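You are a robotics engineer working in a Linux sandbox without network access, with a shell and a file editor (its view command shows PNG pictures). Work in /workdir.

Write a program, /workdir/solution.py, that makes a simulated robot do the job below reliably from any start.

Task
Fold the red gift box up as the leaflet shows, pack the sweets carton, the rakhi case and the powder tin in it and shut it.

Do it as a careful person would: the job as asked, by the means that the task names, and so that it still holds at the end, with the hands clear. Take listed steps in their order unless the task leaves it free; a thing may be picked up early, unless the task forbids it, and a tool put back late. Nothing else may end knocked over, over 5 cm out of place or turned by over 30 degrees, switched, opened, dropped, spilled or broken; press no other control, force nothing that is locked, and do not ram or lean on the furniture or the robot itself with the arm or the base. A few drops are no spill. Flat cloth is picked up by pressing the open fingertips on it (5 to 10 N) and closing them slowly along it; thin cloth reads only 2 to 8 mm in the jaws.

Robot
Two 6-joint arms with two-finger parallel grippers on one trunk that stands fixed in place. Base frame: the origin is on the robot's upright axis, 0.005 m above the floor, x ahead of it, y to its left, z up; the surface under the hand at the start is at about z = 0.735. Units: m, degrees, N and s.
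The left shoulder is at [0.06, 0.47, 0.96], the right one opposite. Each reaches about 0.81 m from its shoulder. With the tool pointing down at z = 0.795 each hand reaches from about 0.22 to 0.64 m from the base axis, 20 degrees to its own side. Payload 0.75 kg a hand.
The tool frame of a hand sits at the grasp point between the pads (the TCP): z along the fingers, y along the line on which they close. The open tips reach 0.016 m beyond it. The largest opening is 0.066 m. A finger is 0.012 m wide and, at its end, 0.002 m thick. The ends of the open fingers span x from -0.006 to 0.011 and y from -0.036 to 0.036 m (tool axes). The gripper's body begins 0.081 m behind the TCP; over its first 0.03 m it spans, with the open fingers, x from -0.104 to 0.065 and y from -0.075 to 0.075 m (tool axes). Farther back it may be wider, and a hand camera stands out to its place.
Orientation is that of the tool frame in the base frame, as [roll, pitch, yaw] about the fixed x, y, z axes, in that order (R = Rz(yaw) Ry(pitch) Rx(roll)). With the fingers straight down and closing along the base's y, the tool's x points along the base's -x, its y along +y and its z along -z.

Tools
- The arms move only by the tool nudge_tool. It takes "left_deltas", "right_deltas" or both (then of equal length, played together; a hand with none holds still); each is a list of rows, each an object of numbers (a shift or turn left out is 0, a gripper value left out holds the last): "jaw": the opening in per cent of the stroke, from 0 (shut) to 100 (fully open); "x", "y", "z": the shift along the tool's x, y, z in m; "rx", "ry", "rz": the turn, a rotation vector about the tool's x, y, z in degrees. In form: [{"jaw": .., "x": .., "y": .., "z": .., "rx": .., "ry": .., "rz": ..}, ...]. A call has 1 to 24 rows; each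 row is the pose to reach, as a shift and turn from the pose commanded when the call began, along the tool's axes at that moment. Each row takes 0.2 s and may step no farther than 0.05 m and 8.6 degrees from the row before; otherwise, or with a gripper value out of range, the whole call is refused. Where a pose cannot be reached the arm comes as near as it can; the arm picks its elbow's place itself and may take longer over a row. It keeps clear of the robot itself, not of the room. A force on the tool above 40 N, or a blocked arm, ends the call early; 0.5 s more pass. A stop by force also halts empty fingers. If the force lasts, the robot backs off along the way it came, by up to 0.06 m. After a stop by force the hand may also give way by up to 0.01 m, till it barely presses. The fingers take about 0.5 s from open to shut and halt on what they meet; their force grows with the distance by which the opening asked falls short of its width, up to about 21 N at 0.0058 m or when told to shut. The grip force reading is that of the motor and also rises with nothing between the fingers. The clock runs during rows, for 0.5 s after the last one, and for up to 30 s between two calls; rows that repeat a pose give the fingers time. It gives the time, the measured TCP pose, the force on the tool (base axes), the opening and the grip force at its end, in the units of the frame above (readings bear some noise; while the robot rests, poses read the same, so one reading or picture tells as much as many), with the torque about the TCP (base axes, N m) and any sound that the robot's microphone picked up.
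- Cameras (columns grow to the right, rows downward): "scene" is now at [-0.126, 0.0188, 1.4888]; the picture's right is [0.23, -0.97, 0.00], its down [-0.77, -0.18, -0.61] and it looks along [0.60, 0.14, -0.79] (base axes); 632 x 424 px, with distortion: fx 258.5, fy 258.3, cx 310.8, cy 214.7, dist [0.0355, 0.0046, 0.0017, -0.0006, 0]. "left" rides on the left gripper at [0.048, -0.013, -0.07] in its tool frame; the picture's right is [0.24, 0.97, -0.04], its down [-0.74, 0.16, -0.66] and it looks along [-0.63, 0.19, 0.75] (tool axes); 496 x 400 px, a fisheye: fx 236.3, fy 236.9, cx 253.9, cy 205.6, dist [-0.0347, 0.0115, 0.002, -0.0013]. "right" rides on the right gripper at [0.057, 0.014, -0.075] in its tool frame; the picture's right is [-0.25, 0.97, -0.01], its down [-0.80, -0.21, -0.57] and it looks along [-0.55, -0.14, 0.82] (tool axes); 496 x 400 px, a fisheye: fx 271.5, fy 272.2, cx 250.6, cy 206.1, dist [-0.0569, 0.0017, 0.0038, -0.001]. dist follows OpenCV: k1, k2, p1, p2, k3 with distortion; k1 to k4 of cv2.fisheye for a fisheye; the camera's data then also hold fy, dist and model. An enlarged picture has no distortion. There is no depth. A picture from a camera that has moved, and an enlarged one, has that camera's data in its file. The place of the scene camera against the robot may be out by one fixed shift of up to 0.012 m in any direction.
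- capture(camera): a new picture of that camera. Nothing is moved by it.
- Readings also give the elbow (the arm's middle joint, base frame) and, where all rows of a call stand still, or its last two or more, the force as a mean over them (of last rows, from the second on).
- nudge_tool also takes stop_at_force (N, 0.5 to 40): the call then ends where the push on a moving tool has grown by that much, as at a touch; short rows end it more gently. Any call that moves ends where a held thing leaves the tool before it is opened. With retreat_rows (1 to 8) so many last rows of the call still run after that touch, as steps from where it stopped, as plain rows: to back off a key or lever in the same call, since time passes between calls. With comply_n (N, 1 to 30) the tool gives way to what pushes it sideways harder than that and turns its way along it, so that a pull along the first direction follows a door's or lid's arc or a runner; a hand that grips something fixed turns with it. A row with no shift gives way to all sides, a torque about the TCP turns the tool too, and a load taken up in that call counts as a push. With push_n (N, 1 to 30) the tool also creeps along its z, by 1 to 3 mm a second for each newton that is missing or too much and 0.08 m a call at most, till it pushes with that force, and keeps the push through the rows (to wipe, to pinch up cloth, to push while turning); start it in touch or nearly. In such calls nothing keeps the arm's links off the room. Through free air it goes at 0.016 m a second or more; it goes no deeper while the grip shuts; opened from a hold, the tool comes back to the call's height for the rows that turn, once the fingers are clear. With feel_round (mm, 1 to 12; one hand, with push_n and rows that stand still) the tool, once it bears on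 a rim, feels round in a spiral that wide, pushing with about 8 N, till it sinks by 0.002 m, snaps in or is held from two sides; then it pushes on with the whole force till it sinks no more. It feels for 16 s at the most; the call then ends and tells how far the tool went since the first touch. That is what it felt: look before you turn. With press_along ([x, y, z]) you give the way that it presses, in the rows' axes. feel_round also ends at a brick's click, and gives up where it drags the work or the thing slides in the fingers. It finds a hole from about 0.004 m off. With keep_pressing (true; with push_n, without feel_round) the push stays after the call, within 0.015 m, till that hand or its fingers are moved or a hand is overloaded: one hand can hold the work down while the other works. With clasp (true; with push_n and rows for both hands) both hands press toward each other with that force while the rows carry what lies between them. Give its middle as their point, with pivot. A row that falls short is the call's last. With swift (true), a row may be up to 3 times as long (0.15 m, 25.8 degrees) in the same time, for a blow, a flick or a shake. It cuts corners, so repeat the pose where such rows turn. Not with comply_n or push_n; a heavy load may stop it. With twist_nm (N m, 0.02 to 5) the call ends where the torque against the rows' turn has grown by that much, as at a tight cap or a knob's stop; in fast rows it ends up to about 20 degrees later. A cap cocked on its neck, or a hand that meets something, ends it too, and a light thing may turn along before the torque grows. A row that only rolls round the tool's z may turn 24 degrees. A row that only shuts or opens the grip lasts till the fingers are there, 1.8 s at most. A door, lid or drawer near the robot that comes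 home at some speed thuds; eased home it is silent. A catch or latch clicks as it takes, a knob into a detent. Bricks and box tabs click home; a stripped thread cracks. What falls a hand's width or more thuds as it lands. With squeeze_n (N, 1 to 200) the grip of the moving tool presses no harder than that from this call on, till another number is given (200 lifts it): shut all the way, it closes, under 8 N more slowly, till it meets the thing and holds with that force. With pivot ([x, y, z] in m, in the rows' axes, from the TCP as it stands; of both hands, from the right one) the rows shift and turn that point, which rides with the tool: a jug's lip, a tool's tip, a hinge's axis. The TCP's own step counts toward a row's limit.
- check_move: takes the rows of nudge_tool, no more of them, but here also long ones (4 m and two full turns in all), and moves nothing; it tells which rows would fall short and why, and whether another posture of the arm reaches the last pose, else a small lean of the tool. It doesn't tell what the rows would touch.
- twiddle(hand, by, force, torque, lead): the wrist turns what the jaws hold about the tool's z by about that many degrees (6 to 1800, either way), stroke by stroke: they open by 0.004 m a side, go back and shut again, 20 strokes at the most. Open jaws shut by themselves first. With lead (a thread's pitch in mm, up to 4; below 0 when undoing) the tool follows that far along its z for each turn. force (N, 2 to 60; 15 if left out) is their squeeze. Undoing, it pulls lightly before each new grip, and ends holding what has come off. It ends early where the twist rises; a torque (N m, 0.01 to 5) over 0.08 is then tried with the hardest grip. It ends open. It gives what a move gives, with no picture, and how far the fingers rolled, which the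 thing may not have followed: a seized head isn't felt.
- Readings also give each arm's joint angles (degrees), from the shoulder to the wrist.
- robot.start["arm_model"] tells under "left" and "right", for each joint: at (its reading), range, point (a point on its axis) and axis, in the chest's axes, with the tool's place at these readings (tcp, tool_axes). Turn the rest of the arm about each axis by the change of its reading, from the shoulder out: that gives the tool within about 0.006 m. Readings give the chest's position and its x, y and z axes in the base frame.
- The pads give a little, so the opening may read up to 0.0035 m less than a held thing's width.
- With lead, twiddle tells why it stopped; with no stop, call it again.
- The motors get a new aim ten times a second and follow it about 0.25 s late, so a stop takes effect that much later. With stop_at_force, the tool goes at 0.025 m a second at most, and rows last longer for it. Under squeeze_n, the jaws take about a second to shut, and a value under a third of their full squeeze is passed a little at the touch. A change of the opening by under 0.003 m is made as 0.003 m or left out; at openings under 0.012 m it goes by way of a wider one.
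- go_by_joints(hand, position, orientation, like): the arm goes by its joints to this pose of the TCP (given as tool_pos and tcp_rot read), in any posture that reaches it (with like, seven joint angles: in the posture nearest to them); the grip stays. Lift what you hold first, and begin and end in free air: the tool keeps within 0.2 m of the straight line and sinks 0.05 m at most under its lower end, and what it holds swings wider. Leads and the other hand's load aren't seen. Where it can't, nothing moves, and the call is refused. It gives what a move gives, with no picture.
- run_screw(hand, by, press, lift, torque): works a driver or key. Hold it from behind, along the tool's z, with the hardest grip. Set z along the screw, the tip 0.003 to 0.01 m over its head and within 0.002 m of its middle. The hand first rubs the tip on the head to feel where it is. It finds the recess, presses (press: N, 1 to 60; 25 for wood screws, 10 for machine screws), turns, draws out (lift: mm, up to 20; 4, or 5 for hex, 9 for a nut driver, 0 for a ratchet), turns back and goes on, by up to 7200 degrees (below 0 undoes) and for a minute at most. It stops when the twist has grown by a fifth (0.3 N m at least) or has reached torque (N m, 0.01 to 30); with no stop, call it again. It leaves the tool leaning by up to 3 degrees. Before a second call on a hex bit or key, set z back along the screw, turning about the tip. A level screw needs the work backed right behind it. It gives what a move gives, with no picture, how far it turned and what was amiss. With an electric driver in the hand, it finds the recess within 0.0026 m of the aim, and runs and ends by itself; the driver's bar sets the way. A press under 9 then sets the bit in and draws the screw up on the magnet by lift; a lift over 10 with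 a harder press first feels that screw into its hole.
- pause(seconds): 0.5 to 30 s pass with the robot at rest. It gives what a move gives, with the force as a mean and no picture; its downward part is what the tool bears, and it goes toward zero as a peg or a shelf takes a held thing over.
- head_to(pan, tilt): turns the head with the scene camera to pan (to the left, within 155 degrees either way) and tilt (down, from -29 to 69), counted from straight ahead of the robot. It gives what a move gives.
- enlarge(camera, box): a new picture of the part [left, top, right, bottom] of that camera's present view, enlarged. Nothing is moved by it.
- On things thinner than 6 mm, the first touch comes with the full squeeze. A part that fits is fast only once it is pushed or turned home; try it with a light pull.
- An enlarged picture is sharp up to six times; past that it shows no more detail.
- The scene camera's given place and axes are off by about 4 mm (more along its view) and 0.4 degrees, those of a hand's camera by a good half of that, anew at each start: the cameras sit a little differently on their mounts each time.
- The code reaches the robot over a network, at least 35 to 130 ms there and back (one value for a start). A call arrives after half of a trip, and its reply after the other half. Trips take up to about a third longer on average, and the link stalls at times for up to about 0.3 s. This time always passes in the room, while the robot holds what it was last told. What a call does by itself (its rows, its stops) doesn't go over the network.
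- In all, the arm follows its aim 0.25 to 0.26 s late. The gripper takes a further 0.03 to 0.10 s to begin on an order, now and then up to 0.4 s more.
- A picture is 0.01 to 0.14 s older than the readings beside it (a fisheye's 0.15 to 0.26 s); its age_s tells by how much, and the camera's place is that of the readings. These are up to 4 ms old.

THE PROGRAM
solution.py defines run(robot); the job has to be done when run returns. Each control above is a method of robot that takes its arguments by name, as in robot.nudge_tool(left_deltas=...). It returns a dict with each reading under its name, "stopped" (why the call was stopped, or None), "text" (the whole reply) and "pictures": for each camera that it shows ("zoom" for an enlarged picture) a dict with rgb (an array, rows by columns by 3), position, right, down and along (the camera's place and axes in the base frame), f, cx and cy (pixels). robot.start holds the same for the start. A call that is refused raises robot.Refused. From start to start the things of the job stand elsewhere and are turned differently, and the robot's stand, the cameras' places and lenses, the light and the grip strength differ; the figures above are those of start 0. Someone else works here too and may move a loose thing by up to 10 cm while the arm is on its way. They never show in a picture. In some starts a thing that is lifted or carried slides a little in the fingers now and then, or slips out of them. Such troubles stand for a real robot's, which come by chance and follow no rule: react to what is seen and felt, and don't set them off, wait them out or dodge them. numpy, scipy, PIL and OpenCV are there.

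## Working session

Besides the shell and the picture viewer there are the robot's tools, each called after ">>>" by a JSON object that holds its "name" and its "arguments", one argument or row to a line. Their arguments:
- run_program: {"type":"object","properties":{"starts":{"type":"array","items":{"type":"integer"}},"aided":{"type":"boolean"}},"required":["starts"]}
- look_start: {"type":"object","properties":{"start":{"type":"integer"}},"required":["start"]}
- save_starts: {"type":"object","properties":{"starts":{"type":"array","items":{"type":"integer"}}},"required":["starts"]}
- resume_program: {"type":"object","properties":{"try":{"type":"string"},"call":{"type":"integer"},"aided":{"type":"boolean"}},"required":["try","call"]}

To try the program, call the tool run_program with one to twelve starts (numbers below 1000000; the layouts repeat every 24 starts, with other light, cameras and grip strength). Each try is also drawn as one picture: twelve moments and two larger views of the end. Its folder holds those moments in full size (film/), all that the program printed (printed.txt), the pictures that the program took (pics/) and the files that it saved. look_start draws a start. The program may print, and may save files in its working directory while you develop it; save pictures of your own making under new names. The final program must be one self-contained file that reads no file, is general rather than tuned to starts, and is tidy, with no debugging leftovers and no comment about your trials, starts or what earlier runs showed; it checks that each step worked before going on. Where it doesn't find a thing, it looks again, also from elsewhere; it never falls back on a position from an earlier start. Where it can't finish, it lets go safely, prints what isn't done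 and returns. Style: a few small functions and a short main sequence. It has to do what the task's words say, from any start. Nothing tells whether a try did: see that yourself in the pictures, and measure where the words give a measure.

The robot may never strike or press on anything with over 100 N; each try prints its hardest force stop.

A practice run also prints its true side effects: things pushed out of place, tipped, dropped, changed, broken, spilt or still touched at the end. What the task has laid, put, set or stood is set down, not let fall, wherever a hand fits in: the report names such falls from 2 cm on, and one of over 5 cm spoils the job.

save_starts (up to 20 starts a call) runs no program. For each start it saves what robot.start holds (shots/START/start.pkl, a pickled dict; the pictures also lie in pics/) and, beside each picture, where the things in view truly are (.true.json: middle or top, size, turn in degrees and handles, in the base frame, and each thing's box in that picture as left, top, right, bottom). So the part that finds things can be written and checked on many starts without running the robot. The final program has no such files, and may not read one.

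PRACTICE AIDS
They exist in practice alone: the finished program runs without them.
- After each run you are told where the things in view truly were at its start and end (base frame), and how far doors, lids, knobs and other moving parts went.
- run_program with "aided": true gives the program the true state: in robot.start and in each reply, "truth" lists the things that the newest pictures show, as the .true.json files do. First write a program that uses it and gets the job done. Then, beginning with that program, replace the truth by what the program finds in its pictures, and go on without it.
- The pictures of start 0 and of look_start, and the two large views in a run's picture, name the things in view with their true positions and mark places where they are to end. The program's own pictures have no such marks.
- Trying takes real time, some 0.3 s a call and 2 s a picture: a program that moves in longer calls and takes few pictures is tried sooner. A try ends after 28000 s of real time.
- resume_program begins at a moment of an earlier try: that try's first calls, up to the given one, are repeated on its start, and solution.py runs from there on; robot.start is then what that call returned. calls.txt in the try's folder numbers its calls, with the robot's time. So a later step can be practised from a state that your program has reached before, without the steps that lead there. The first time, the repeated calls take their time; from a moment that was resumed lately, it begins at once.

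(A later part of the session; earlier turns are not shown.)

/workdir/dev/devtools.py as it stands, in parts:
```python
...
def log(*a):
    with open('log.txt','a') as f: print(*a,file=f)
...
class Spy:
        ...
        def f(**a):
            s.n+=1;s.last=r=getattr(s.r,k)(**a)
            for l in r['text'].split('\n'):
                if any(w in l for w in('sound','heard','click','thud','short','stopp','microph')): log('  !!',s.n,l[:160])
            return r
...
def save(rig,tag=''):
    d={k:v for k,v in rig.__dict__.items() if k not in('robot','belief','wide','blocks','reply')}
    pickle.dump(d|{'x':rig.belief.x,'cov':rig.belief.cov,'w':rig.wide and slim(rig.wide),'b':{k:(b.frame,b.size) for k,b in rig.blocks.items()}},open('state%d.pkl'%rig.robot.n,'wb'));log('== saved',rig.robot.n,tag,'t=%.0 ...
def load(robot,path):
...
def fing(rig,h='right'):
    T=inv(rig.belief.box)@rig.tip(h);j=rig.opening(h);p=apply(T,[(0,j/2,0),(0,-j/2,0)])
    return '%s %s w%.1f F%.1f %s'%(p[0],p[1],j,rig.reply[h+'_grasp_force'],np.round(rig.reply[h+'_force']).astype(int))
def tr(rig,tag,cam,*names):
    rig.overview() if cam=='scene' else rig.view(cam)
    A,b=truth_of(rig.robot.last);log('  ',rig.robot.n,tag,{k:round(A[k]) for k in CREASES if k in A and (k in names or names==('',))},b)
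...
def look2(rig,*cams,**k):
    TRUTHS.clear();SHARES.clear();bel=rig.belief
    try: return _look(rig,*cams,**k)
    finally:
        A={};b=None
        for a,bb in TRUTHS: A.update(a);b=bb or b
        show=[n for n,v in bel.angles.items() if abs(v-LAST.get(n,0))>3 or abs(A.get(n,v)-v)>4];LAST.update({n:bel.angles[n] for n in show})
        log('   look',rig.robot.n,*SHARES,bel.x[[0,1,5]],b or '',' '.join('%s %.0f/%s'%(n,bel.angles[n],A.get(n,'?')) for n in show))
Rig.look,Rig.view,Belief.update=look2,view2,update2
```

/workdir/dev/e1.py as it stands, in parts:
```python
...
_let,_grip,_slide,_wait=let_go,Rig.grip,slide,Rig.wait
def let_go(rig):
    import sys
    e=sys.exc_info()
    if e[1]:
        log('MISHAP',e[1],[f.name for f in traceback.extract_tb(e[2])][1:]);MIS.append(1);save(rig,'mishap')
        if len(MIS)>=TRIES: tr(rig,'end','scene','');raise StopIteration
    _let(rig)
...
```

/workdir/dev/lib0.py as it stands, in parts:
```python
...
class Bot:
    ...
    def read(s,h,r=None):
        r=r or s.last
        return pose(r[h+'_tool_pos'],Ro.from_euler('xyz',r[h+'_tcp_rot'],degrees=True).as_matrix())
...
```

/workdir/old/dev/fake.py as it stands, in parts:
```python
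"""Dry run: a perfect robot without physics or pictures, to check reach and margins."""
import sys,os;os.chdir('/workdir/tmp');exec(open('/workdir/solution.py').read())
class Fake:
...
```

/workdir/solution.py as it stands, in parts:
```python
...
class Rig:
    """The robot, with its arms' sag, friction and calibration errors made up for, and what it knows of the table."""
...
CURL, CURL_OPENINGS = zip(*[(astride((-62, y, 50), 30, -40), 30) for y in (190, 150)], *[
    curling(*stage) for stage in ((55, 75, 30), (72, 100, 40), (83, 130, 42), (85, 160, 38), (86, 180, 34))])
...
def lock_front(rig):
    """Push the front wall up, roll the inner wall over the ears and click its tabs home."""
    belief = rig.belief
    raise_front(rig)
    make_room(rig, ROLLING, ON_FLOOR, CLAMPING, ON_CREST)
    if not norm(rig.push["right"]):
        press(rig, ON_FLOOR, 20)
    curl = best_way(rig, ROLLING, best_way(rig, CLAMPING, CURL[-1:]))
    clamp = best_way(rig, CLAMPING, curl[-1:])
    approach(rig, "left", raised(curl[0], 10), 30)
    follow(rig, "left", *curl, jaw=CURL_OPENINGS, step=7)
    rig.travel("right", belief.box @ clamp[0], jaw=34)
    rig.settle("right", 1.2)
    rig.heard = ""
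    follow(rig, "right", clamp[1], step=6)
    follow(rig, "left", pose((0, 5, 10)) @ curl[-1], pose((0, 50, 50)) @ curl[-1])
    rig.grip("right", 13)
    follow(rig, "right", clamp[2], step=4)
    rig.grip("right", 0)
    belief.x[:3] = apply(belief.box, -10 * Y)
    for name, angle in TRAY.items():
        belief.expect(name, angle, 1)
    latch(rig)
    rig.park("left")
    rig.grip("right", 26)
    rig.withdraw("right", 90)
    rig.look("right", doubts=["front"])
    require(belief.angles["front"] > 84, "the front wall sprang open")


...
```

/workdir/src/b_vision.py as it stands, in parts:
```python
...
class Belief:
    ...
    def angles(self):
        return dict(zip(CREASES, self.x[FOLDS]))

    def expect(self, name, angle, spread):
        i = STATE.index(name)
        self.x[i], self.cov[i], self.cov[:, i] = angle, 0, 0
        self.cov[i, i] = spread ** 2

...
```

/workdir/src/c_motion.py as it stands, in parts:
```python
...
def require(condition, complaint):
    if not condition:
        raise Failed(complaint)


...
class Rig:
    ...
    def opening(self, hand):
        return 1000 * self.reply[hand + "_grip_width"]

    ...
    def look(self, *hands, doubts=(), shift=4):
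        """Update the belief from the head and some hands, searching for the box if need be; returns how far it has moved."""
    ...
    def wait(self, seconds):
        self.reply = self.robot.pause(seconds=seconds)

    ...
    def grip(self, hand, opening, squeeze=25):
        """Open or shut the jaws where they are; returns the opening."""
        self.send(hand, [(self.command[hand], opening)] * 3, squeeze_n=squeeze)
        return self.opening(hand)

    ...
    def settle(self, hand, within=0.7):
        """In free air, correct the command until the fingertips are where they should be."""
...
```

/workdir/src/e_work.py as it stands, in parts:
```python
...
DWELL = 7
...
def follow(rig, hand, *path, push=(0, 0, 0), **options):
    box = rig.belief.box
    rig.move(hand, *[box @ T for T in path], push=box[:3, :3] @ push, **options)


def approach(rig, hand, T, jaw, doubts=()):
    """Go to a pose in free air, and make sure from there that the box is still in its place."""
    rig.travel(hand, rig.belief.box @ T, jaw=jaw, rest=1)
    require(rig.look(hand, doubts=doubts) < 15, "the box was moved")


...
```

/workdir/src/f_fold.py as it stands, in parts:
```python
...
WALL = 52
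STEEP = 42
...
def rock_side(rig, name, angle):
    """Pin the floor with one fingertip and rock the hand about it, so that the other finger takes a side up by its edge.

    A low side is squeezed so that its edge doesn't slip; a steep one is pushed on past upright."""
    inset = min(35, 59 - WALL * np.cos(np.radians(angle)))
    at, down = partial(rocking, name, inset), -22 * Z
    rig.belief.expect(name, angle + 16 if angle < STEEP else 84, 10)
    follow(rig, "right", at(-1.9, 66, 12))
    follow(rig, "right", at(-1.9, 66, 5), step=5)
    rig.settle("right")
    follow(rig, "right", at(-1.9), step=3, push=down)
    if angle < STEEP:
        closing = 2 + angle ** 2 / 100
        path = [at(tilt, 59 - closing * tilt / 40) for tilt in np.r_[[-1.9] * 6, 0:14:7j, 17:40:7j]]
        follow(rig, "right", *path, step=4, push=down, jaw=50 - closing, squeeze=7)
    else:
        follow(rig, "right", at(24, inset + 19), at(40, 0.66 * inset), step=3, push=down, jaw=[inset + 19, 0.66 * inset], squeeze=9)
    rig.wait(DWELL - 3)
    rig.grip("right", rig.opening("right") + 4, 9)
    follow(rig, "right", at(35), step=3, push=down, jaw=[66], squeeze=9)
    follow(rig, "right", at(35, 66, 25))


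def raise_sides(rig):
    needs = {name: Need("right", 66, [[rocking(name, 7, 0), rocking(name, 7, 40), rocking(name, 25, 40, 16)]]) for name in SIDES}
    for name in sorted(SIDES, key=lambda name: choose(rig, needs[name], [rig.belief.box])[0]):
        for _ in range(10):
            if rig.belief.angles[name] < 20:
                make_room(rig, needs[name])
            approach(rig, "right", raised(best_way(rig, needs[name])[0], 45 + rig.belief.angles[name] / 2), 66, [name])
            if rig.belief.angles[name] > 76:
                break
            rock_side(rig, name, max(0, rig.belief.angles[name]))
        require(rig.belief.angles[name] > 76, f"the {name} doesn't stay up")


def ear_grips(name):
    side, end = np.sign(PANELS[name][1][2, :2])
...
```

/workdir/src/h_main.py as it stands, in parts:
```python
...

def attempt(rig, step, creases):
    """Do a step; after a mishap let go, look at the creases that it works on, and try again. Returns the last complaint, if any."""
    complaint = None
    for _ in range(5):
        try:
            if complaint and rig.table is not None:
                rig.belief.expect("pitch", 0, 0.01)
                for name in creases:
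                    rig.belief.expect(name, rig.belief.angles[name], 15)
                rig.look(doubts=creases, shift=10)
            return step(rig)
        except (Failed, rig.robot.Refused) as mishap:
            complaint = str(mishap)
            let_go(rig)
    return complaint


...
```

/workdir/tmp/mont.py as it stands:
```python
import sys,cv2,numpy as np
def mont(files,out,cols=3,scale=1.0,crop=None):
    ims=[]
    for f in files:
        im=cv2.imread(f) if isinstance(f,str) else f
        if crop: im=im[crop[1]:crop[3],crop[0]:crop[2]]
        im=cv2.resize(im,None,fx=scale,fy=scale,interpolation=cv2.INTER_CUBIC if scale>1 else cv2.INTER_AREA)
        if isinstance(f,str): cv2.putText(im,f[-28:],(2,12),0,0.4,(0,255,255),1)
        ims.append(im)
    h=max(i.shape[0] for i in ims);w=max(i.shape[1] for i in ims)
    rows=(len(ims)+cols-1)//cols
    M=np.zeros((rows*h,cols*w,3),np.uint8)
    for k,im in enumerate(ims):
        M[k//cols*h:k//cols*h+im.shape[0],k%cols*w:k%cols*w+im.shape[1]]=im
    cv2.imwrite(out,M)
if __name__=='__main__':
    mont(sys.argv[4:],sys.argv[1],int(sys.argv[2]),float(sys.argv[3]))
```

>>> {"name": "resume_program", "arguments": {
  "try": "052_start0",
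  "call": 32,
  "aided": true
}}

```text
start 0: the program ran to its end; ended at 101 s after 34 calls; force stops 0; side effects: none; picture: runs/054_start0/film.png
truly, at the start (base frame, m): red gift box middle [0.392, -0.141, 0.736], turned -170.0 degrees; sweets carton middle [0.325, 0.17, 0.755], turned 86.0 degrees; red gift box inside top [0.392, -0.143, 0.737], turned -170.0 degrees; rakhi case middle [0.399, 0.114, 0.754], turned 105.0 degrees; powder tin middle [0.504, 0.105, 0.755], turned 9.0 degrees; small project board middle [0.41, 0.135, 0.741], turned 84.0 degrees; red gift box back wall middle [0.41, -0.241, 0.736], turned to 0.0 degrees (shut 90.0, open 0.0); red gift box inner wall middle [0.364, 0.013, 0.736], turned to -0.0 degrees (shut 90.0, open 0.0); red gift box lid middle [0.427, -0.336, 0.736], turned to -0.0 degrees (shut 90.0, open 0.0); red gift box wall top middle [0.369, -0.014, 0.736], turned to -0.1 degrees (shut 90.0, open 0.0); red gift box left back ear middle [0.524, -0.219, 0.736], turned to 0.0 degrees (shut 90.0, open 0.0); red gift box right back ear middle [0.295, -0.26, 0.736], turned to 0.0 degrees (shut 90.0, open 0.0); red gift box front wall middle [0.374, -0.042, 0.736], turned to 0.0 degrees (shut 90.0, open 0.0); red gift box left side middle [0.507, -0.121, 0.736], turned to 0.1 degrees (shut 90.0, open 0.0); red gift box left lid wing middle [0.533, -0.321, 0.736], turned to 0.0 degrees (shut 90.0, open 0.0); red gift box right side middle [0.277, -0.162, 0.736], turned to -0.0 degrees (shut 90.0, open 0.0)
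truly, at the end (base frame, m): red gift box middle [0.374, -0.14, 0.736], turned -175.0 degrees; sweets carton middle [0.324, 0.17, 0.755], turned 85.0 degrees; red gift box inside top [0.374, -0.141, 0.737], turned -175.0 degrees; rakhi case middle [0.398, 0.113, 0.754], turned 105.0 degrees; powder tin middle [0.504, 0.103, 0.755], turned 9.0 degrees; red gift box left side middle [0.486, -0.129, 0.75], turned to 33.1 degrees (shut 90.0, open 0.0); red gift box left front ear middle [0.477, -0.028, 0.75], turned to 0.0 degrees (shut 90.0, open 0.0); red gift box left back ear middle [0.495, -0.229, 0.75], turned to 0.0 degrees (shut 90.0, open 0.0); red gift box front wall middle [0.365, -0.039, 0.736], turned to 0.0 degrees (shut 90.0, open 0.0); red gift box back wall middle [0.383, -0.24, 0.736], turned to -0.0 degrees (shut 90.0, open 0.0); gift box leaflet middle [0.689, -0.181, 0.868], turned -75.0 degrees; red gift box wall top middle [0.362, -0.011, 0.736], turned to -0.0 degrees (shut 90.0, open 0.0); red gift box inner wall middle [0.36, 0.017, 0.736], turned to 0.0 degrees (shut 90.0, open 0.0); red gift box left lid wing middle [0.5, -0.33, 0.736], turned to 0.0 degrees (shut 90.0, open 0.0); red gift box lid middle [0.392, -0.337, 0.736], turned to -0.0 degrees (shut 90.0, open 0.0); red gift box right side middle [0.257, -0.15, 0.736], turned to 0.0 degrees (shut 90.0, open 0.0)
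truly, parts that move: red gift box back wall turns from 90 (shut) to 0 (open) degrees: 0 at the start, 0 to 0.1 on the way, -0 at the end; red gift box inner wall turns from 90 (shut) to 0 (open) degrees: -0 at the start, -0 to -0 on the way, 0 at the end; red gift box lid turns from 90 (shut) to 0 (open) degrees: -0 at the start, -0.1 to -0 on the way, -0 at the end; red gift box wall top turns from 90 (shut) to 0 (open) degrees: -0.1 at the start, -0.1 to -0 on the way, -0 at the end; red gift box left back ear turns from 90 (shut) to 0 (open) degrees: 0 at the start, 0 to 0 on the way, 0 at the end; red gift box right back ear turns from 90 (shut) to 0 (open) degrees: 0 at the start, 0 to 0 on the way, 0 at the end; red gift box front wall turns from 90 (shut) to 0 (open) degrees: 0 at the start, 0 to 0 on the way, 0 at the end; red gift box left side turns from 90 (shut) to 0 (open) degrees: 0.1 at the start, 0.1 to 63.5 on the way, 33.1 at the end
```

```bash
cd /workdir && ./lg 054
```

```text
 look 36 0.94 [ 389.1 -145. 9.9] (392, -141, 736, 10, 0) 
 wait [88.4 0.1 2.7] [126.1 0.3 34.5] w49.3 F4.3 [7 6 8]
 44 peak {fs 42} (388, -141, 736, 9, 0)
 look 50 0.94 [ 382.5 -144.3 8. ] (385, -141, 736, 8, 0) fs 19/19.1
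 wait [80.8 -2.7 2.7] [115.5 -2.5 31.5] w45.1 F4.8 [ 2 2 11]
 59 peak {fs 63} (376, -140, 736, 6, 0)
 look 65 0.72 [ 371.3 -143.3 5. ] (374, -140, 736, 5, 0) fs 34/33.1
MISHAP the box was moved [raise_ss, approach, require]
== saved 65 mishap t=101
 66 end {front 0, rim 0, inner 0, back 0, lid 0, fs 33, ffe 0, fbe 0, fwing 0, ns 0} (374, -140, 736, 5, 0)
```

```bash
cd /workdir && python3 - <<'E'
p='src/f_fold.py';s=open(p).read()
a=s.index('    inset = min(35');b=s.index('def raise_sides(')
s=s[:a]+'''    extent = WALL * np.cos(np.radians(angle))
    inset = max(3, 7 - angle / 4) if angle < STEEP else min(35, 59 - extent)
    at, wide, down = partial(rocking, name, inset), inset + extent + 7, -22 * Z
    rig.belief.expect(name, 0.6 * angle + 20 if angle < STEEP else 84, 10)
    follow(rig, "right", at(-1.9, wide, 30), at(-1.9, wide, 12), jaw=wide)
    follow(rig, "right", at(-1.9, wide, 5), step=5)
    rig.settle("right")
    follow(rig, "right", at(-1.9, wide), step=3, push=down)
    if angle < STEEP:
        path = [at(tilt, wide - 7 - tilt / 8) for tilt in np.r_[[-1.9] * 6, 0:14:7j, 17:43:7j]]
        follow(rig, "right", *path, step=4, push=down, jaw=extent - 10, squeeze=7)
    else:
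        follow(rig, "right", at(24, inset + 19), at(40, 0.66 * inset), step=3, push=down, jaw=[inset + 19, 0.66 * inset], squeeze=9)
    rig.wait(DWELL - 3)
    rig.grip("right", rig.opening("right") + 4, 9)
    follow(rig, "right", at(35, wide), step=4, push=down, jaw=[wide], squeeze=9)
    follow(rig, "right", at(35, wide, 25))


'''+s[b:]
open(p,'w').write(s)
p='src/e_work.py';s=open(p).read()
s=s.replace('''    require(rig.look(hand, doubts=doubts) < 15, "the box was moved")
''','''    moved = rig.look(hand, doubts=doubts)
    require(moved < 40, "the box was moved")
    if moved > 8:
        follow(rig, hand, T)
''')
open(p,'w').write(s)
E
./rs 052_start0 32 1
```

```text
(no output)
```

>>> {"name": "resume_program", "arguments": {
  "try": "052_start0",
  "call": 32,
  "aided": true
}}

```text
start 0: the program ran to its end; ended at 67 s after 12 calls; force stops 0; side effects: gift is still touched; picture: runs/055_start0/film.png
truly, at the start (base frame, m): red gift box middle [0.392, -0.141, 0.736], turned -170.0 degrees; sweets carton middle [0.325, 0.17, 0.755], turned 86.0 degrees; red gift box inside top [0.392, -0.143, 0.737], turned -170.0 degrees; rakhi case middle [0.399, 0.114, 0.754], turned 105.0 degrees; powder tin middle [0.504, 0.105, 0.755], turned 9.0 degrees; small project board middle [0.41, 0.135, 0.741], turned 84.0 degrees; red gift box back wall middle [0.41, -0.241, 0.736], turned to 0.0 degrees (shut 90.0, open 0.0); red gift box inner wall middle [0.364, 0.013, 0.736], turned to -0.0 degrees (shut 90.0, open 0.0); red gift box lid middle [0.427, -0.336, 0.736], turned to -0.0 degrees (shut 90.0, open 0.0); red gift box wall top middle [0.369, -0.014, 0.736], turned to -0.1 degrees (shut 90.0, open 0.0); red gift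 box left back ear middle [0.524, -0.219, 0.736], turned to 0.0 degrees (shut 90.0, open 0.0); red gift box right back ear middle [0.295, -0.26, 0.736], turned to 0.0 degrees (shut 90.0, open 0.0); red gift box front wall middle [0.374, -0.042, 0.736], turned to 0.0 degrees (shut 90.0, open 0.0); red gift box left side middle [0.507, -0.121, 0.736], turned to 0.1 degrees (shut 90.0, open 0.0); red gift box left lid wing middle [0.533, -0.321, 0.736], turned to 0.0 degrees (shut 90.0, open 0.0); red gift box right side middle [0.277, -0.162, 0.736], turned to -0.0 degrees (shut 90.0, open 0.0)
truly, at the end (base frame, m): red gift box middle [0.387, -0.141, 0.736], turned -171.0 degrees; sweets carton middle [0.325, 0.17, 0.755], turned 86.0 degrees; red gift box inside top [0.387, -0.142, 0.737], turned -171.0 degrees; rakhi case middle [0.399, 0.114, 0.754], turned 105.0 degrees; powder tin middle [0.504, 0.105, 0.755], turned 9.0 degrees; red gift box left side middle [0.502, -0.123, 0.744], turned to 17.2 degrees (shut 90.0, open 0.0); red gift box left front ear middle [0.486, -0.023, 0.744], turned to 0.0 degrees (shut 90.0, open 0.0); red gift box left back ear middle [0.517, -0.222, 0.744], turned to 0.0 degrees (shut 90.0, open 0.0); red gift box front wall middle [0.372, -0.041, 0.736], turned to 0.0 degrees (shut 90.0, open 0.0); red gift box back wall middle [0.403, -0.24, 0.736], turned to 0.0 degrees (shut 90.0, open 0.0); red gift box wall top middle [0.367, -0.013, 0.736], turned to -0.0 degrees (shut 90.0, open 0.0); red gift box inner wall middle [0.363, 0.014, 0.736], turned to -0.0 degrees (shut 90.0, open 0.0); red gift box left lid wing middle [0.525, -0.323, 0.736], turned to 0.0 degrees (shut 90.0, open 0.0); gift box leaflet middle [0.689, -0.181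, 0.868], turned -75.0 degrees; red gift box right side middle [0.272, -0.159, 0.736], turned to -0.0 degrees (shut 90.0, open 0.0); red gift box lid middle [0.418, -0.336, 0.736], turned to -0.0 degrees (shut 90.0, open 0.0)
truly, parts that move: red gift box back wall turns from 90 (shut) to 0 (open) degrees: 0 at the start, 0 to 0 on the way, 0 at the end; red gift box inner wall turns from 90 (shut) to 0 (open) degrees: -0 at the start, -0 to -0 on the way, -0 at the end; red gift box lid turns from 90 (shut) to 0 (open) degrees: -0 at the start, -0 to -0 on the way, -0 at the end; red gift box wall top turns from 90 (shut) to 0 (open) degrees: -0.1 at the start, -0.1 to -0 on the way, -0 at the end; red gift box left back ear turns from 90 (shut) to 0 (open) degrees: 0 at the start, 0 to 0 on the way, 0 at the end; red gift box right back ear turns from 90 (shut) to 0 (open) degrees: 0 at the start, 0 to 0 on the way, 0 at the end; red gift box front wall turns from 90 (shut) to 0 (open) degrees: 0 at the start, 0 to 0 on the way, 0 at the end; red gift box left side turns from 90 (shut) to 0 (open) degrees: 0.1 at the start, 0.1 to 17.2 on the way, 17.2 at the end
```

```bash
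cd /workdir && ./lg 055
```

```text
 look 36 0.91 [ 388.9 -145.1 9.9] (392, -141, 736, 10, 0) 
 !! 43 stopped in row 24 (right hand) the held thing left the tool; the commanded pose is now the measured one
MISHAP stopped in row 24 (right hand) the held thing left the tool; the commanded pose is now the measured one [raise_ss, rock_s, follow, move, send]
== saved 43 mishap t=67
 44 end {front 0, rim 0, inner 0, back 0, lid 0, fs 17, ffe 0, fbe 0, fwing 0, ns 0} (387, -141, 736, 9, 0)
```

```bash
cd /workdir && python3 - <<'E'
p='src/f_fold.py';s=open(p).read()
s=s.replace("17:43:7j]]","17:min(43, 36 + angle):7j]]").replace("jaw=extent - 10,","jaw=wide - 18,")
s=s.replace('''            rock_side(rig, name, max(0, rig.belief.angles[name]))
''','''            try:
                rock_side(rig, name, max(0, rig.belief.angles[name]))
            except Failed:
                let_go(rig)
''')
open(p,'w').write(s)
p='src/h_main.py';s=open(p).read()
a=s.index('def let_go');b=s.index('def attempt');lg=s[a:b];s=s[:a]+s[b:]
open(p,'w').write(s)
p='src/c_motion.py';s=open(p).read()
s=s.rstrip('\n')+'\n\n\n'+lg
open(p,'w').write(s)
p='dev/e1.py';s=open(p).read()
s=s.replace("MIS.append(1);save(rig,'mishap')","MIS.extend([1]*('rock_side' not in str(traceback.extract_tb(e[2]))));save(rig,'mishap')")
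open(p,'w').write(s)
E
./rs 052_start0 32 1
```

```text
(no output)
```

>>> {"name": "resume_program", "arguments": {
  "try": "052_start0",
  "call": 32,
  "aided": true
}}

```text
start 0: the program ran to its end; ended at 524 s after 278 calls; force stops 0; side effects: gift roll is still touched; gift inner is still touched; picture: runs/056_start0/film.png
truly, at the start (base frame, m): red gift box middle [0.392, -0.141, 0.736], turned -170.0 degrees; sweets carton middle [0.325, 0.17, 0.755], turned 86.0 degrees; red gift box inside top [0.392, -0.143, 0.737], turned -170.0 degrees; rakhi case middle [0.399, 0.114, 0.754], turned 105.0 degrees; powder tin middle [0.504, 0.105, 0.755], turned 9.0 degrees; small project board middle [0.41, 0.135, 0.741], turned 84.0 degrees; red gift box back wall middle [0.41, -0.241, 0.736], turned to 0.0 degrees (shut 90.0, open 0.0); red gift box inner wall middle [0.364, 0.013, 0.736], turned to -0.0 degrees (shut 90.0, open 0.0); red gift box lid middle [0.427, -0.336, 0.736], turned to -0.0 degrees (shut 90.0, open 0.0); red gift box wall top middle [0.369, -0.014, 0.736], turned to -0.1 degrees (shut 90.0, open 0.0); red gift box left back ear middle [0.524, -0.219, 0.736], turned to 0.0 degrees (shut 90.0, open 0.0); red gift box right back ear middle [0.295, -0.26, 0.736], turned to 0.0 degrees (shut 90.0, open 0.0); red gift box front wall middle [0.374, -0.042, 0.736], turned to 0.0 degrees (shut 90.0, open 0.0); red gift box left side middle [0.507, -0.121, 0.736], turned to 0.1 degrees (shut 90.0, open 0.0); red gift box left lid wing middle [0.533, -0.321, 0.736], turned to 0.0 degrees (shut 90.0, open 0.0); red gift box right side middle [0.277, -0.162, 0.736], turned to -0.0 degrees (shut 90.0, open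 0.0)
truly, at the end (base frame, m): red gift box middle [0.44, -0.323, 0.736], turned -165.0 degrees; sweets carton middle [0.324, 0.17, 0.754], turned 85.0 degrees; red gift box inside top [0.44, -0.324, 0.737], turned -165.0 degrees; rakhi case middle [0.398, 0.113, 0.753], turned 105.0 degrees; powder tin middle [0.504, 0.103, 0.753], turned 9.0 degrees; red gift box left front ear middle [0.493, -0.231, 0.771], turned to 83.9 degrees (shut 90.0, open 0.0); red gift box inner wall middle [0.406, -0.194, 0.784], turned to 34.5 degrees (shut 90.0, open 0.0); red gift box front wall middle [0.415, -0.228, 0.746], turned to 22.5 degrees (shut 90.0, open 0.0); red gift box left side middle [0.538, -0.297, 0.76], turned to 66.2 degrees (shut 90.0, open 0.0); red gift box right front ear middle [0.348, -0.269, 0.771], turned to 84.5 degrees (shut 90.0, open 0.0); gift box leaflet middle [0.689, -0.181, 0.868], turned -75.0 degrees; red gift box right side middle [0.342, -0.349, 0.76], turned to 65.9 degrees (shut 90.0, open 0.0); red gift box left back ear middle [0.564, -0.394, 0.759], turned to -0.7 degrees (shut 90.0, open 0.0); red gift box back wall middle [0.465, -0.421, 0.736], turned to -0.1 degrees (shut 90.0, open 0.0); small project board middle [0.409, 0.134, 0.74], turned 83.0 degrees; red gift box right back ear middle [0.366, -0.446, 0.759], turned to -0.9 degrees (shut 90.0, open 0.0)
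truly, parts that move: red gift box back wall turns from 90 (shut) to 0 (open) degrees: 0 at the start, -1.2 to 3.2 on the way, -0.1 at the end; red gift box inner wall turns from 90 (shut) to 0 (open) degrees: -0 at the start, -6.5 to 34.5 on the way, 34.5 at the end; red gift box lid turns from 90 (shut) to 0 (open) degrees: -0 at the start, -0.1 to 4.5 on the way, -0 at the end; red gift box wall top turns from 90 (shut) to 0 (open) degrees: -0.1 at the start, -5.2 to 17.8 on the way, 17.8 at the end; red gift box left back ear turns from 90 (shut) to 0 (open) degrees: 0 at the start, -5 to 0 on the way, -0.7 at the end; red gift box right back ear turns from 90 (shut) to 0 (open) degrees: 0 at the start, -1 to 0 on the way, -0.9 at the end; red gift box front wall turns from 90 (shut) to 0 (open) degrees: 0 at the start, -2.1 to 113.5 on the way, 22.5 at the end; red gift box left side turns from 90 (shut) to 0 (open) degrees: 0.1 at the start, 0.1 to 140.1 on the way, 66.2 at the end
```

```bash
cd /workdir && ./lg 056
```

```text
 look 36 0.91 [ 388.9 -145.1 9.9] (392, -141, 736, 10, 0) 
 wait [82.7 1.3 2.9] [120.6 1.6 29.9] w46.5 F0.0 [ 3 5 11]
 45 peak {fs 6} (389, -142, 736, 9, 0)
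 look 51 0.94 [ 385. -145.3 8.8] (388, -142, 736, 9, 0) fs 7/6.3
 wait [85.8 -3.7 2.8] [121.6 -3.5 35.6] w48.6 F6.0 [ 0 0 22]
 61 peak {fs 51} (382, -142, 736, 7, 0)
 look 67 0.94 [ 377.8 -145. 6.9] (381, -141, 736, 7, 0) fs 28/25.9
 wait [88.4 -1.6 2.2] [118.9 -1.4 30.5] w41.6 F6.2 [ 0 0 25]
 78 peak {fs 73} (378, -141, 736, 6, 0)
 look 84 0.72 [ 374.2 -144.8 5.8] (377, -141, 736, 6, 0) fs 41/40.3
 wait [86.6 -0.4 2.2] [107.7 -0. 21.7] w28.7 F0.1 [-3 -3 25]
 92 peak {fs 96} (376, -141, 736, 6, 0)
 look 98 0.74 [ 372.2 -144.6 5.3] (375, -141, 736, 6, 0) fs 56/54.8
 wait [61.3 -1.5 2.2] [75.8 -1.4 14.4] w18.9 F0.1 [-1 -2 26]
 107 peak {fs 140} (376, -141, 736, 6, 0)
 look 113 0.81 [ 372.7 -144.6 5.4] (376, -141, 736, 6, 0) fs 82/80.7
 slide [ 407.8 -160. ] 5
 look 117 0.72 [ 372.5 -144.6 5.4] (376, -141, 736, 6, 0) 
 grip slide r 0 [93.2 -1.1 22.1] [92.3 -1.1 22.3] w1.0 F20.7 [3 3 4]
 look 124 0.85 [ 408.3 -159.1 4.8] (411, -155, 736, 5, 0) 
 look 127 0.92 [ 408.2 -159.1 4.8] (411, -155, 736, 5, 0) 
 wait [-85.2 -0.2 2.5] [-129.2 -0.2 34.8] w54.6 F5.6 [-7 -7 23]
 136 peak {ns 42} (411, -155, 736, 5, 0)
 look 142 0.86 [ 411.5 -158.3 4.4] (415, -155, 736, 5, 0) ns 16/19.9
 wait [-89. 0.5 2.7] [-122. 0.4 33.6] w45.1 F6.1 [-9 -9 24]
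 149 peak {ns 68} (414, -154, 736, 5, 0)
 look 155 0.77 [ 413.7 -158.4 4.4] (417, -155, 736, 5, 0) ns 37/36.8
 wait [-88.9 -0.9 2.6] [-112.1 -0.9 23.9] w31.5 F0.0 [-6 -7 17]
 164 peak {ns 91} (417, -155, 736, 5, 0)
 look 170 0.77 [ 414.3 -158.2 4.4] (417, -154, 736, 5, 0) ns 52/51.2
 wait [-65.5 -0.9 2.8] [-78. -1. 13.4] w16.4 F0.0 [-7 -7 23]
 179 peak {ns 138} (417, -154, 736, 5, 0)
 look 186 0.84 [ 414.8 -157.8 4.7] (419, -154, 736, 5, 0) ns 79/79.1
== saved 186 next step 2 t=291
 slide [ 400.4 -250.9] -4
 look 190 0.8 [ 414.7 -157.8 4.8] (419, -154, 736, 5, 0) 
 grip slide r 0 [93.9 -1.1 23.1] [93. -1.1 23.3] w1.0 F21.3 [-3 -2 4]
 look 197 0.81 [ 398.6 -250. -3.8] (402, -246, 736, -4, 0) 
== saved 217 next step 3 t=355
 look 220 0.87 [ 397.8 -248.5 -3.6] (402, -246, 736, -4, 0) 
 look 228 0.82 [ 397.6 -247.9 -3.6] (402, -245, 736, -4, 0) 
 grip bend r 0 [ 96.1 119.9 30.4] [ 94.7 119.9 30.6] w1.4 F10.7 [-2 -1 3]
 wait [61.3 35.9 31.6] [62.4 35.1 31.6] w1.4 F10.9 [15 9 -4]
 234 peak {fs 91, ffe 143} (403, -245, 736, -3, 0)
 look 239 0.84 [ 398.1 -247.6 -3.3] (403, -245, 736, -3, 0) ffe 84/84.2
 look 243 0.81 [ 397.9 -247.6 -3.2] (403, -245, 736, -3, 0) 
 grip bend r 0 [-97.4 118.9 28.7] [-96.1 118.9 29. ] w1.4 F10.9 [1 2 2]
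 wait [-64.3 35.3 31.8] [-65.4 34.5 31.8] w1.4 F10.8 [ 8 8 -5]
 249 peak {ns 88, nfe 144} (403, -245, 738, -3, 1)
 look 254 0.82 [ 397.6 -247.6 -3.3] (403, -245, 736, -3, 0) nfe 84/84.7
== saved 256 next step 4 t=433
 slide [ 410.7 -243.1] -6
 look 259 0.79 [ 397. -245. -3.1] (402, -243, 736, -3, 0) 
 grip slide r 0 [93.1 0.2 24. ] [92.1 0.2 24.2] w1.0 F21.4 [2 0 4]
 look 266 0.84 [ 409.4 -243.1 -5.9] (414, -241, 736, -6, 0) 
 look 270 0.7 [ 409.6 -243.1 -6. ] (414, -241, 736, -6, 0) 
 grip take_inner_wall r 0 [-98.6 -22.5 23.8] [-97.6 -22.5 24. ] w1.0 F21.1 [1 1 5]
 grip take_inner_wall l 0 [-31.9 154.9 78.3] [-31.3 154.2 79.3] w1.4 F13.0 [-12 10 4]
 look 281 0.78 [ 414.4 -239.1 -5.1] (419, -237, 737, -5, 1) front 2/8.0 rim 3/15.0 inner 46/24.8
 look 284 0.81 [ 414. -238.9 -5. ] (419, -237, 737, -5, 0) front 3/7.9 rim 3/15.0 inner 46/25.2
 wait [-37.5 -38.8 1. ] [ -37.4 -104.9 1.4] w66.1 F0.0 [ 3 2 18]
 292 peak {front 65, rim -5, inner -6} (417, -234, 736, -4, 0)
 look 297 0.82 [ 412. -236.3 -3.6] (417, -234, 736, -4, 0) front 35/34.8 rim -2/1.4 inner 7/2.1
 look 300 0.81 [ 411.8 -236.4 -3.6] (417, -234, 736, -4, 0) rim -4/1.4 inner 7/2.1
 !! 309 stopped in row 1 (right hand) the held thing left the tool; the commanded pose is now the measured one
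MISHAP stopped in row 1 (right hand) the held thing left the tool; the commanded pose is now the measured one [lock_front, grip2, grip, send]
== saved 309 mishap t=524
 310 end {front 22, rim 18, inner 34, back 0, fs 66, ffe 84, fbe -1, ns 66, nfe 84} (440, -323, 736, 15, 0)
```

```bash
cd /workdir && tail -14 runs/056_start0/calls.txt | tr '\n' ';'; ls runs/056_start0/film runs/056_start0/pics | tail -22 | tr '\n' ' '; P=runs/056_start0/pics; python3 tmp/mont.py tmp/m.png 2 0.9 $(ls $P/*.png | tail -3) runs/056_start0/film/10_*
```

```text
297 501.0 s capture;298 504.8 s nudge_tool;299 504.8 s enlarge;300 504.9 s capture;301 510.4 s nudge_tool;302 512.4 s nudge_tool;303 515.2 s nudge_tool;304 516.0 s nudge_tool;305 516.9 s nudge_tool;306 517.8 s nudge_tool;307 521.0 s nudge_tool;308 522.3 s nudge_tool;309 523.9 s nudge_tool;310 524.0 s enlarge;312_zoom.json 312_zoom.png 313_right.json 313_right.png 325_zoom.json 325_zoom.png 327_zoom.json 327_zoom.png 328_right.json 328_right.png 337_zoom.json 337_zoom.png 341_zoom.json 341_zoom.png 342_left.json 342_left.png 344_zoom.json 344_zoom.png 345_left.json 345_left.png 356_zoom.json 356_zoom.png 
```

View /workdir/tmp/m.png

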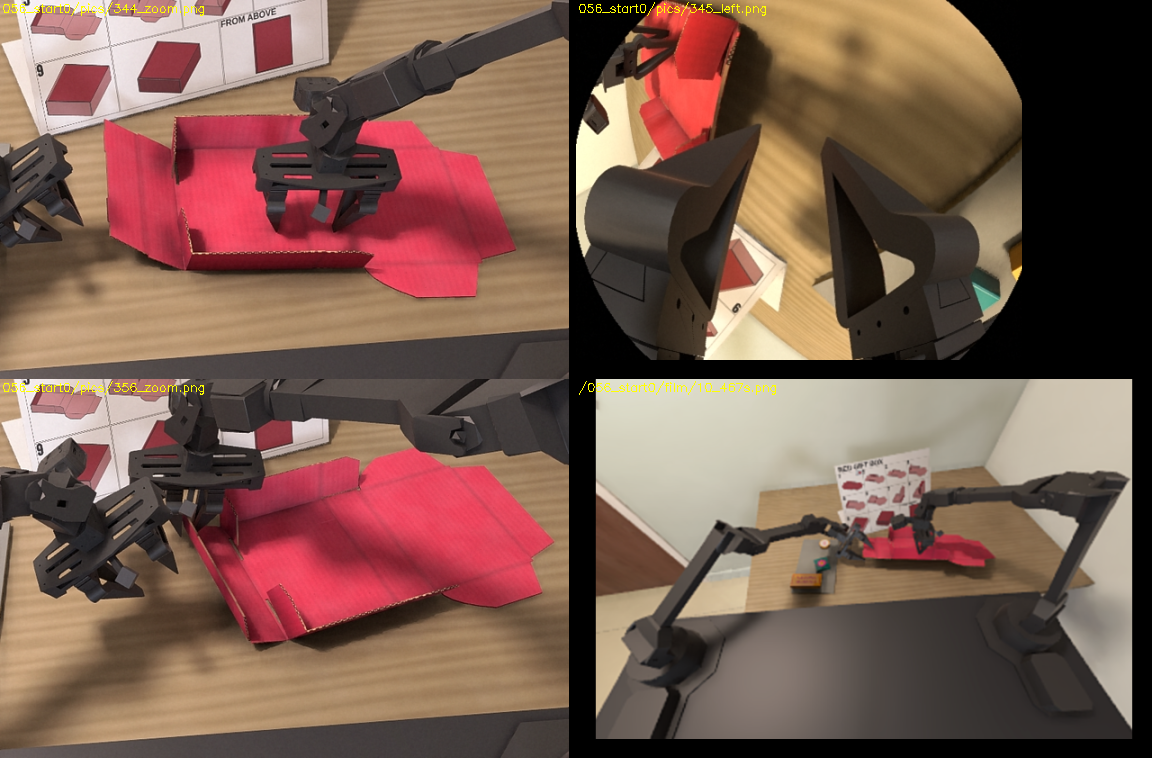

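```bash
cd /workdir && awk '/^def run/,0' runs/038_start0/solution.py | cut -c1-240| tail -12; ./lg 038 | cut -c1-160 | tail -22; head -5 runs/039_start0/log.txt | cut -c1-200; awk '/^def run/,0' runs/039_start0/solution.py | cut -c1-240| head -10
```

```text
    rig.move(h,[low(scoop(a,4),40),low(scoop(50,1),40),low(scoop(50,0),0)],step=6,jaw=[40,40,0],squeeze_n=12,rest=2);tr(rig,'grip','left',*N);log(fing(rig,h))
    for f0 in (0,35):
        rig.move(h,[low(pt(f,50,28),0) for f in np.linspace(f0,f0+35,6)[1:]],step=9);tr(rig,f0+35,'left',*N);log(fing(rig,h))
    rig.wait(5)
    rig.move(h,[low(pt(45,50,28),0)],step=9);rig.move(h,[low(pt(45,50,28),0)],jaw=50);rig.move(h,[low(pt(45,50,80),0),up([-50,190,50],30)],jaw=[50,30]);tr(rig,'out','scene',*N);save(rig)
    rig.move(h,[up([-50,150,50],30)],step=9)
    for f,t,r in((55,75,30),(72,100,40),(83,130,42),(85,160,38),(86,180,34),(87,200,30),(87,220,27),(87,235,25)):
        p=pt(f,t,r,1);w=30 if t<130 else (77.5-p[1])/np.cos(np.radians(L));w=max(w,30) if t<200 else w
        rig.move(h,[up(p,w)],step=7,jaw=[w]);tr(rig,(f,t,r),'left',*N);log(fing(rig,h))
    save(rig)
    h='right'
    rig.rise(h,90);tr(rig,'free','scene',*N);save(rig)
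[-48. 115.5 72.7] [-48. 114.4 73.6] w1.4 F12.4 [-8 14 2]
287 out {inner 7.1, ns 83.6, rim -0.3, front 34.7, nfe 83.2, fs 80.9} ([0.388, -0.204, 0.736], 1.0, 0)
saved at call 287
290 (55, 75, 30) {inner 17.1, rim 2.5, nfe 83.7, front 55.9, ns 83.3, ffe 83.9, fs 80.9} ([0.388, -0.204, 0.736], 1.0, 0)
[-46.7 140.7 55.2] [-46.6 117.3 74.7] w30.4 F0.0 [-8 11 4]
292 (72, 100, 40) {inner 24.3, rim 4.5, nfe 86.3, front 71.6, ns 82.3, ffe 85.7, fs 80.3} ([0.388, -0.204, 0.736], 1.0, 0)
[-45.5 111.8 74. ] [-45.4 88.5 93.5] w30.4 F0.0 [-8 14 2]
294 (83, 130, 42) {inner 26.1, rim 4.9, nfe 89.7, front 89.9, ns 82.1, ffe 89.8, fs 79.9} ([0.388, -0.204, 0.736], 1.0, 0)
[-45.5 81.2 70.2] [-45.4 57.8 89.6] w30.4 F0.1 [-8 15 2]
296 (85, 160, 38) {inner 49.8, rim 9.0, nfe 90.6, front 90.3, ns 82.1, ffe 91.1, fs 80.4} ([0.388, -0.204, 0.736], 1.0, 0)
[-45.7 77.2 48. ] [-45.5 44.3 76.4] w43.4 F1.0 [-7 11 6]
298 (86, 180, 34) {nfe 90.8, rim 11.5, inner 63.0, front 90.3, ns 82.1, ffe 91.2, fs 81.2} ([0.388, -0.204, 0.736], 1.0, 0)
[-45.8 76. 38.2] [-45.6 43.1 67. ] w43.7 F0.8 [-4 6 6]
300 (87, 200, 30) {nfe 92.0, rim 11.5, inner 81.5, front 90.7, ns 82.0, ffe 92.1, fs 82.0} ([0.388, -0.204, 0.736], 1.0, 0)
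[-45.3 75.5 31.5] [-45.3 47.3 56.1] w37.4 F1.7 [ 2 -2 7]
302 (87, 220, 27) {nfe 89.6, rim 8.4, inner 96.3, front 89.7, ns 82.8, ffe 89.6, fs 82.8} ([0.388, -0.204, 0.736], 1.0, 0)
[-45.5 76.1 33.2] [-45.5 54. 52.6] w29.4 F5.2 [ 9 -13 -1]
304 (87, 235, 25) {nfe 89.6, rim 7.6, inner 101.1, front 89.9, ns 83.1, ffe 89.6, fs 83.1} ([0.388, -0.204, 0.736], 1.0, 0)
[-45.2 76. 37. ] [-45.1 58.1 52.7] w23.8 F8.8 [ 8 -14 0]
saved at call 304
306 free {nfe 89.6, rim 7.5, inner 105.4, front 89.9, ns 83.6, ffe 89.6, fs 83.6} ([0.388, -0.205, 0.736], 1.0, 0)
saved at call 306
0
309 r {'far front ear': 89.6, 'near front ear': 89.6, 'rim': 10.0, 'front': 89.8, 'inner': 111.7, 'far side': 84.5, 'near side': 84.5} ([0.392, -0.202, 0.736], 2.0, 0)
[59.1 78.9 34.8] [58.5 36.9 34.6] w42.0 F0.5 [-6 -9  6]
314 240 {'far front ear': 89.6, 'inner': 118.4, 'rim': 20.2, 'front': 89.8, 'far side': 85.8, 'near front ear': 89.6, 'near side': 85.8} ([0.388, -0.199, 0.736], 2.0, 0)
[54.1 83.1 29.7] [54.2 54.4 29.5] w28.7 F1.7 [-6 -6  8]
def run(robot):
    rig=load(robot,'/workdir/runs/038_start0/state306.pkl');h='right';B=rig.belief.box;N=('front','rim','inner','side')
    def pt(x,t,r,off=1): return np.array([x,73,57])+rot(X*t)@[0,r,-off]
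    def at(p,w,way=None): return astride(B,p,w,0,flip if way is None else way)
    def up(p,w): return astride(B,p,w,-40,0)
    o=rig.balls('left',rig.aimed('left'),30)
    flip=rig.roomiest(h,(0,1),lambda way:[at((50,35,30),50,way)],50,o);log(flip)
    rig.travel(h,at((50,36,90),50),jaw=50);rig.move(h,[at(pt(50,200,38),50),at(pt(50,222,38),42)],jaw=[50,42],step=8);tr(rig,'r','right',*N);log(fing(rig,h))
    rig.move('left',[up((-50,50,60),45),up((-50,90,100),45)],jaw=[45,45]);park(rig,'left')
    for t,w in((240,28),(255,16),(265,8),(270,0)):
```

```bash
cd /workdir && python3 - <<'E'
p='dev/devtools.py';s=open(p).read()
s=s.replace(";log('== saved',rig.robot.n,tag,'t=%.0f'%rig.reply['time_s'])","\n    if tag: log('== saved',rig.robot.n,tag,'t=%.0f'%rig.reply['time_s'])")
s=s.replace("        log('   look',","        save(rig);log('   look',")
open(p,'w').write(s)
p='dev/e1.py';s=open(p).read()
s=s.replace("def run(robot):","""TRACE={'lock_front':('front','rim','inner','far side','near side','near front ear')}
_send=Rig.send
def send2(rig,h,*a,**k):
    _send(rig,h,*a,**k);st=[f for f in traceback.extract_stack() if f.name not in('send2','move','follow','travel','withdraw')][-1]
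    if st.name in TRACE: log(' .',h[0],fing(rig,h));tr(rig,'','scene',*TRACE[st.name]);save(rig)
Rig.send=send2
def run(robot):""")
open(p,'w').write(s)
E
awk '/^def run/,0' runs/042_start0/solution.py | cut -c1-240| head -12;./rs 056_start0 256 4 4; python3 - <<'E'
s=open('/workdir/solution.py').read()
s=s.replace('''    follow(rig, "left", *curl, jaw=CURL_OPENINGS, step=7)
''','''    for T,w in zip(curl,CURL_OPENINGS): follow(rig, "left", T, jaw=[w], step=7)
''')
open('/workdir/solution.py','w').write(s)
E
```

```text
def run(robot):
    rig=load(robot,'/workdir/runs/040_start0/state345.pkl');h='left';B=rig.belief.box;N=('front','rim','inner','side')
    def jaw(w,**k): rig.reply=rig.robot.nudge_tool(right_deltas=[{'jaw':w/.66}]*3,**k);tr(rig,('jaw',w,k),'right',*N);log(fing(rig,'right'))
    log(fing(rig,'right'));jaw(0);jaw(0,squeeze_n=8)
    y=85
    def press(z): return astride(B,(-55,y-14,z),0,-48,1)
    rig.travel(h,press(110),jaw=0);rig.move(h,[press(60)]);rig.settle(h,1.5)
    for f in(3,8,14,20,26):
        rig.move(h,[press(51)],step=4,push=-f*Z,rest=5);tr(rig,f,'right',*N);log(fing(rig,h))
    save(rig);jaw(10);jaw(0,squeeze_n=8);tr(rig,'pressed','scene',*N)
    rig.rise(h,100);tr(rig,'left off','right',*N)
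    jaw(25);tr(rig,'open','scene',*N);save(rig)
```

>>> {"name": "resume_program", "arguments": {
  "try": "056_start0",
  "call": 256,
  "aided": true
}}

```text
start 0: the program ran to its end; ended at 572 s after 96 calls; force stops 0; side effects: none; picture: runs/057_start0/film.png
truly, at the start (base frame, m): red gift box middle [0.392, -0.141, 0.736], turned -170.0 degrees; sweets carton middle [0.325, 0.17, 0.755], turned 86.0 degrees; red gift box inside top [0.392, -0.143, 0.737], turned -170.0 degrees; rakhi case middle [0.399, 0.114, 0.754], turned 105.0 degrees; powder tin middle [0.504, 0.105, 0.755], turned 9.0 degrees; small project board middle [0.41, 0.135, 0.741], turned 84.0 degrees; red gift box back wall middle [0.41, -0.241, 0.736], turned to 0.0 degrees (shut 90.0, open 0.0); red gift box inner wall middle [0.364, 0.013, 0.736], turned to -0.0 degrees (shut 90.0, open 0.0); red gift box lid middle [0.427, -0.336, 0.736], turned to -0.0 degrees (shut 90.0, open 0.0); red gift box wall top middle [0.369, -0.014, 0.736], turned to -0.1 degrees (shut 90.0, open 0.0); red gift box left back ear middle [0.524, -0.219, 0.736], turned to 0.0 degrees (shut 90.0, open 0.0); red gift box right back ear middle [0.295, -0.26, 0.736], turned to 0.0 degrees (shut 90.0, open 0.0); red gift box front wall middle [0.374, -0.042, 0.736], turned to 0.0 degrees (shut 90.0, open 0.0); red gift box left side middle [0.507, -0.121, 0.736], turned to 0.1 degrees (shut 90.0, open 0.0); red gift box left lid wing middle [0.533, -0.321, 0.736], turned to 0.0 degrees (shut 90.0, open 0.0); red gift box right side middle [0.277, -0.162, 0.736], turned to -0.0 degrees (shut 90.0, open 0.0)
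truly, at the end (base frame, m): red gift box middle [0.419, -0.234, 0.736], turned 174.0 degrees; sweets carton middle [0.324, 0.17, 0.754], turned 85.0 degrees; red gift box inside top [0.419, -0.235, 0.737], turned 174.0 degrees; rakhi case middle [0.398, 0.113, 0.753], turned 105.0 degrees; powder tin middle [0.504, 0.103, 0.753], turned 9.0 degrees; red gift box lid flap middle [0.388, -0.523, 0.736], turned to 0.0 degrees (shut 90.0, open 0.0); red gift box right lid wing middle [0.29, -0.423, 0.736], turned to 0.5 degrees (shut 90.0, open 0.0); red gift box lid middle [0.398, -0.431, 0.736], turned to 0.0 degrees (shut 90.0, open 0.0); red gift box right back ear middle [0.317, -0.324, 0.762], turned to -0.9 degrees (shut 90.0, open 0.0); red gift box left lid wing middle [0.504, -0.446, 0.736], turned to 1.3 degrees (shut 90.0, open 0.0); red gift box back wall middle [0.408, -0.334, 0.736], turned to -0.0 degrees (shut 90.0, open 0.0); red gift box left back ear middle [0.499, -0.343, 0.762], turned to -0.7 degrees (shut 90.0, open 0.0)
truly, parts that move: red gift box back wall turns from 90 (shut) to 0 (open) degrees: 0 at the start, -1.2 to 3.2 on the way, -0 at the end; red gift box inner wall turns from 90 (shut) to 0 (open) degrees: -0 at the start, -9.5 to 103.5 on the way, 89.5 at the end; red gift box lid turns from 90 (shut) to 0 (open) degrees: -0 at the start, -0.1 to 4.4 on the way, 0 at the end; red gift box wall top turns from 90 (shut) to 0 (open) degrees: -0.1 at the start, -3.1 to 90.9 on the way, 89.7 at the end; red gift box left back ear turns from 90 (shut) to 0 (open) degrees: 0 at the start, -5 to 0 on the way, -0.7 at the end; red gift box right back ear turns from 90 (shut) to 0 (open) degrees: 0 at the start, -1 to 0 on the way,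 -0.9 at the end; red gift box front wall turns from 90 (shut) to 0 (open) degrees: 0 at the start, -2.1 to 96 on the way, 89.5 at the end; red gift box left side turns from 90 (shut) to 0 (open) degrees: 0.1 at the start, 0.1 to 140.1 on the way, 89.3 at the end
```

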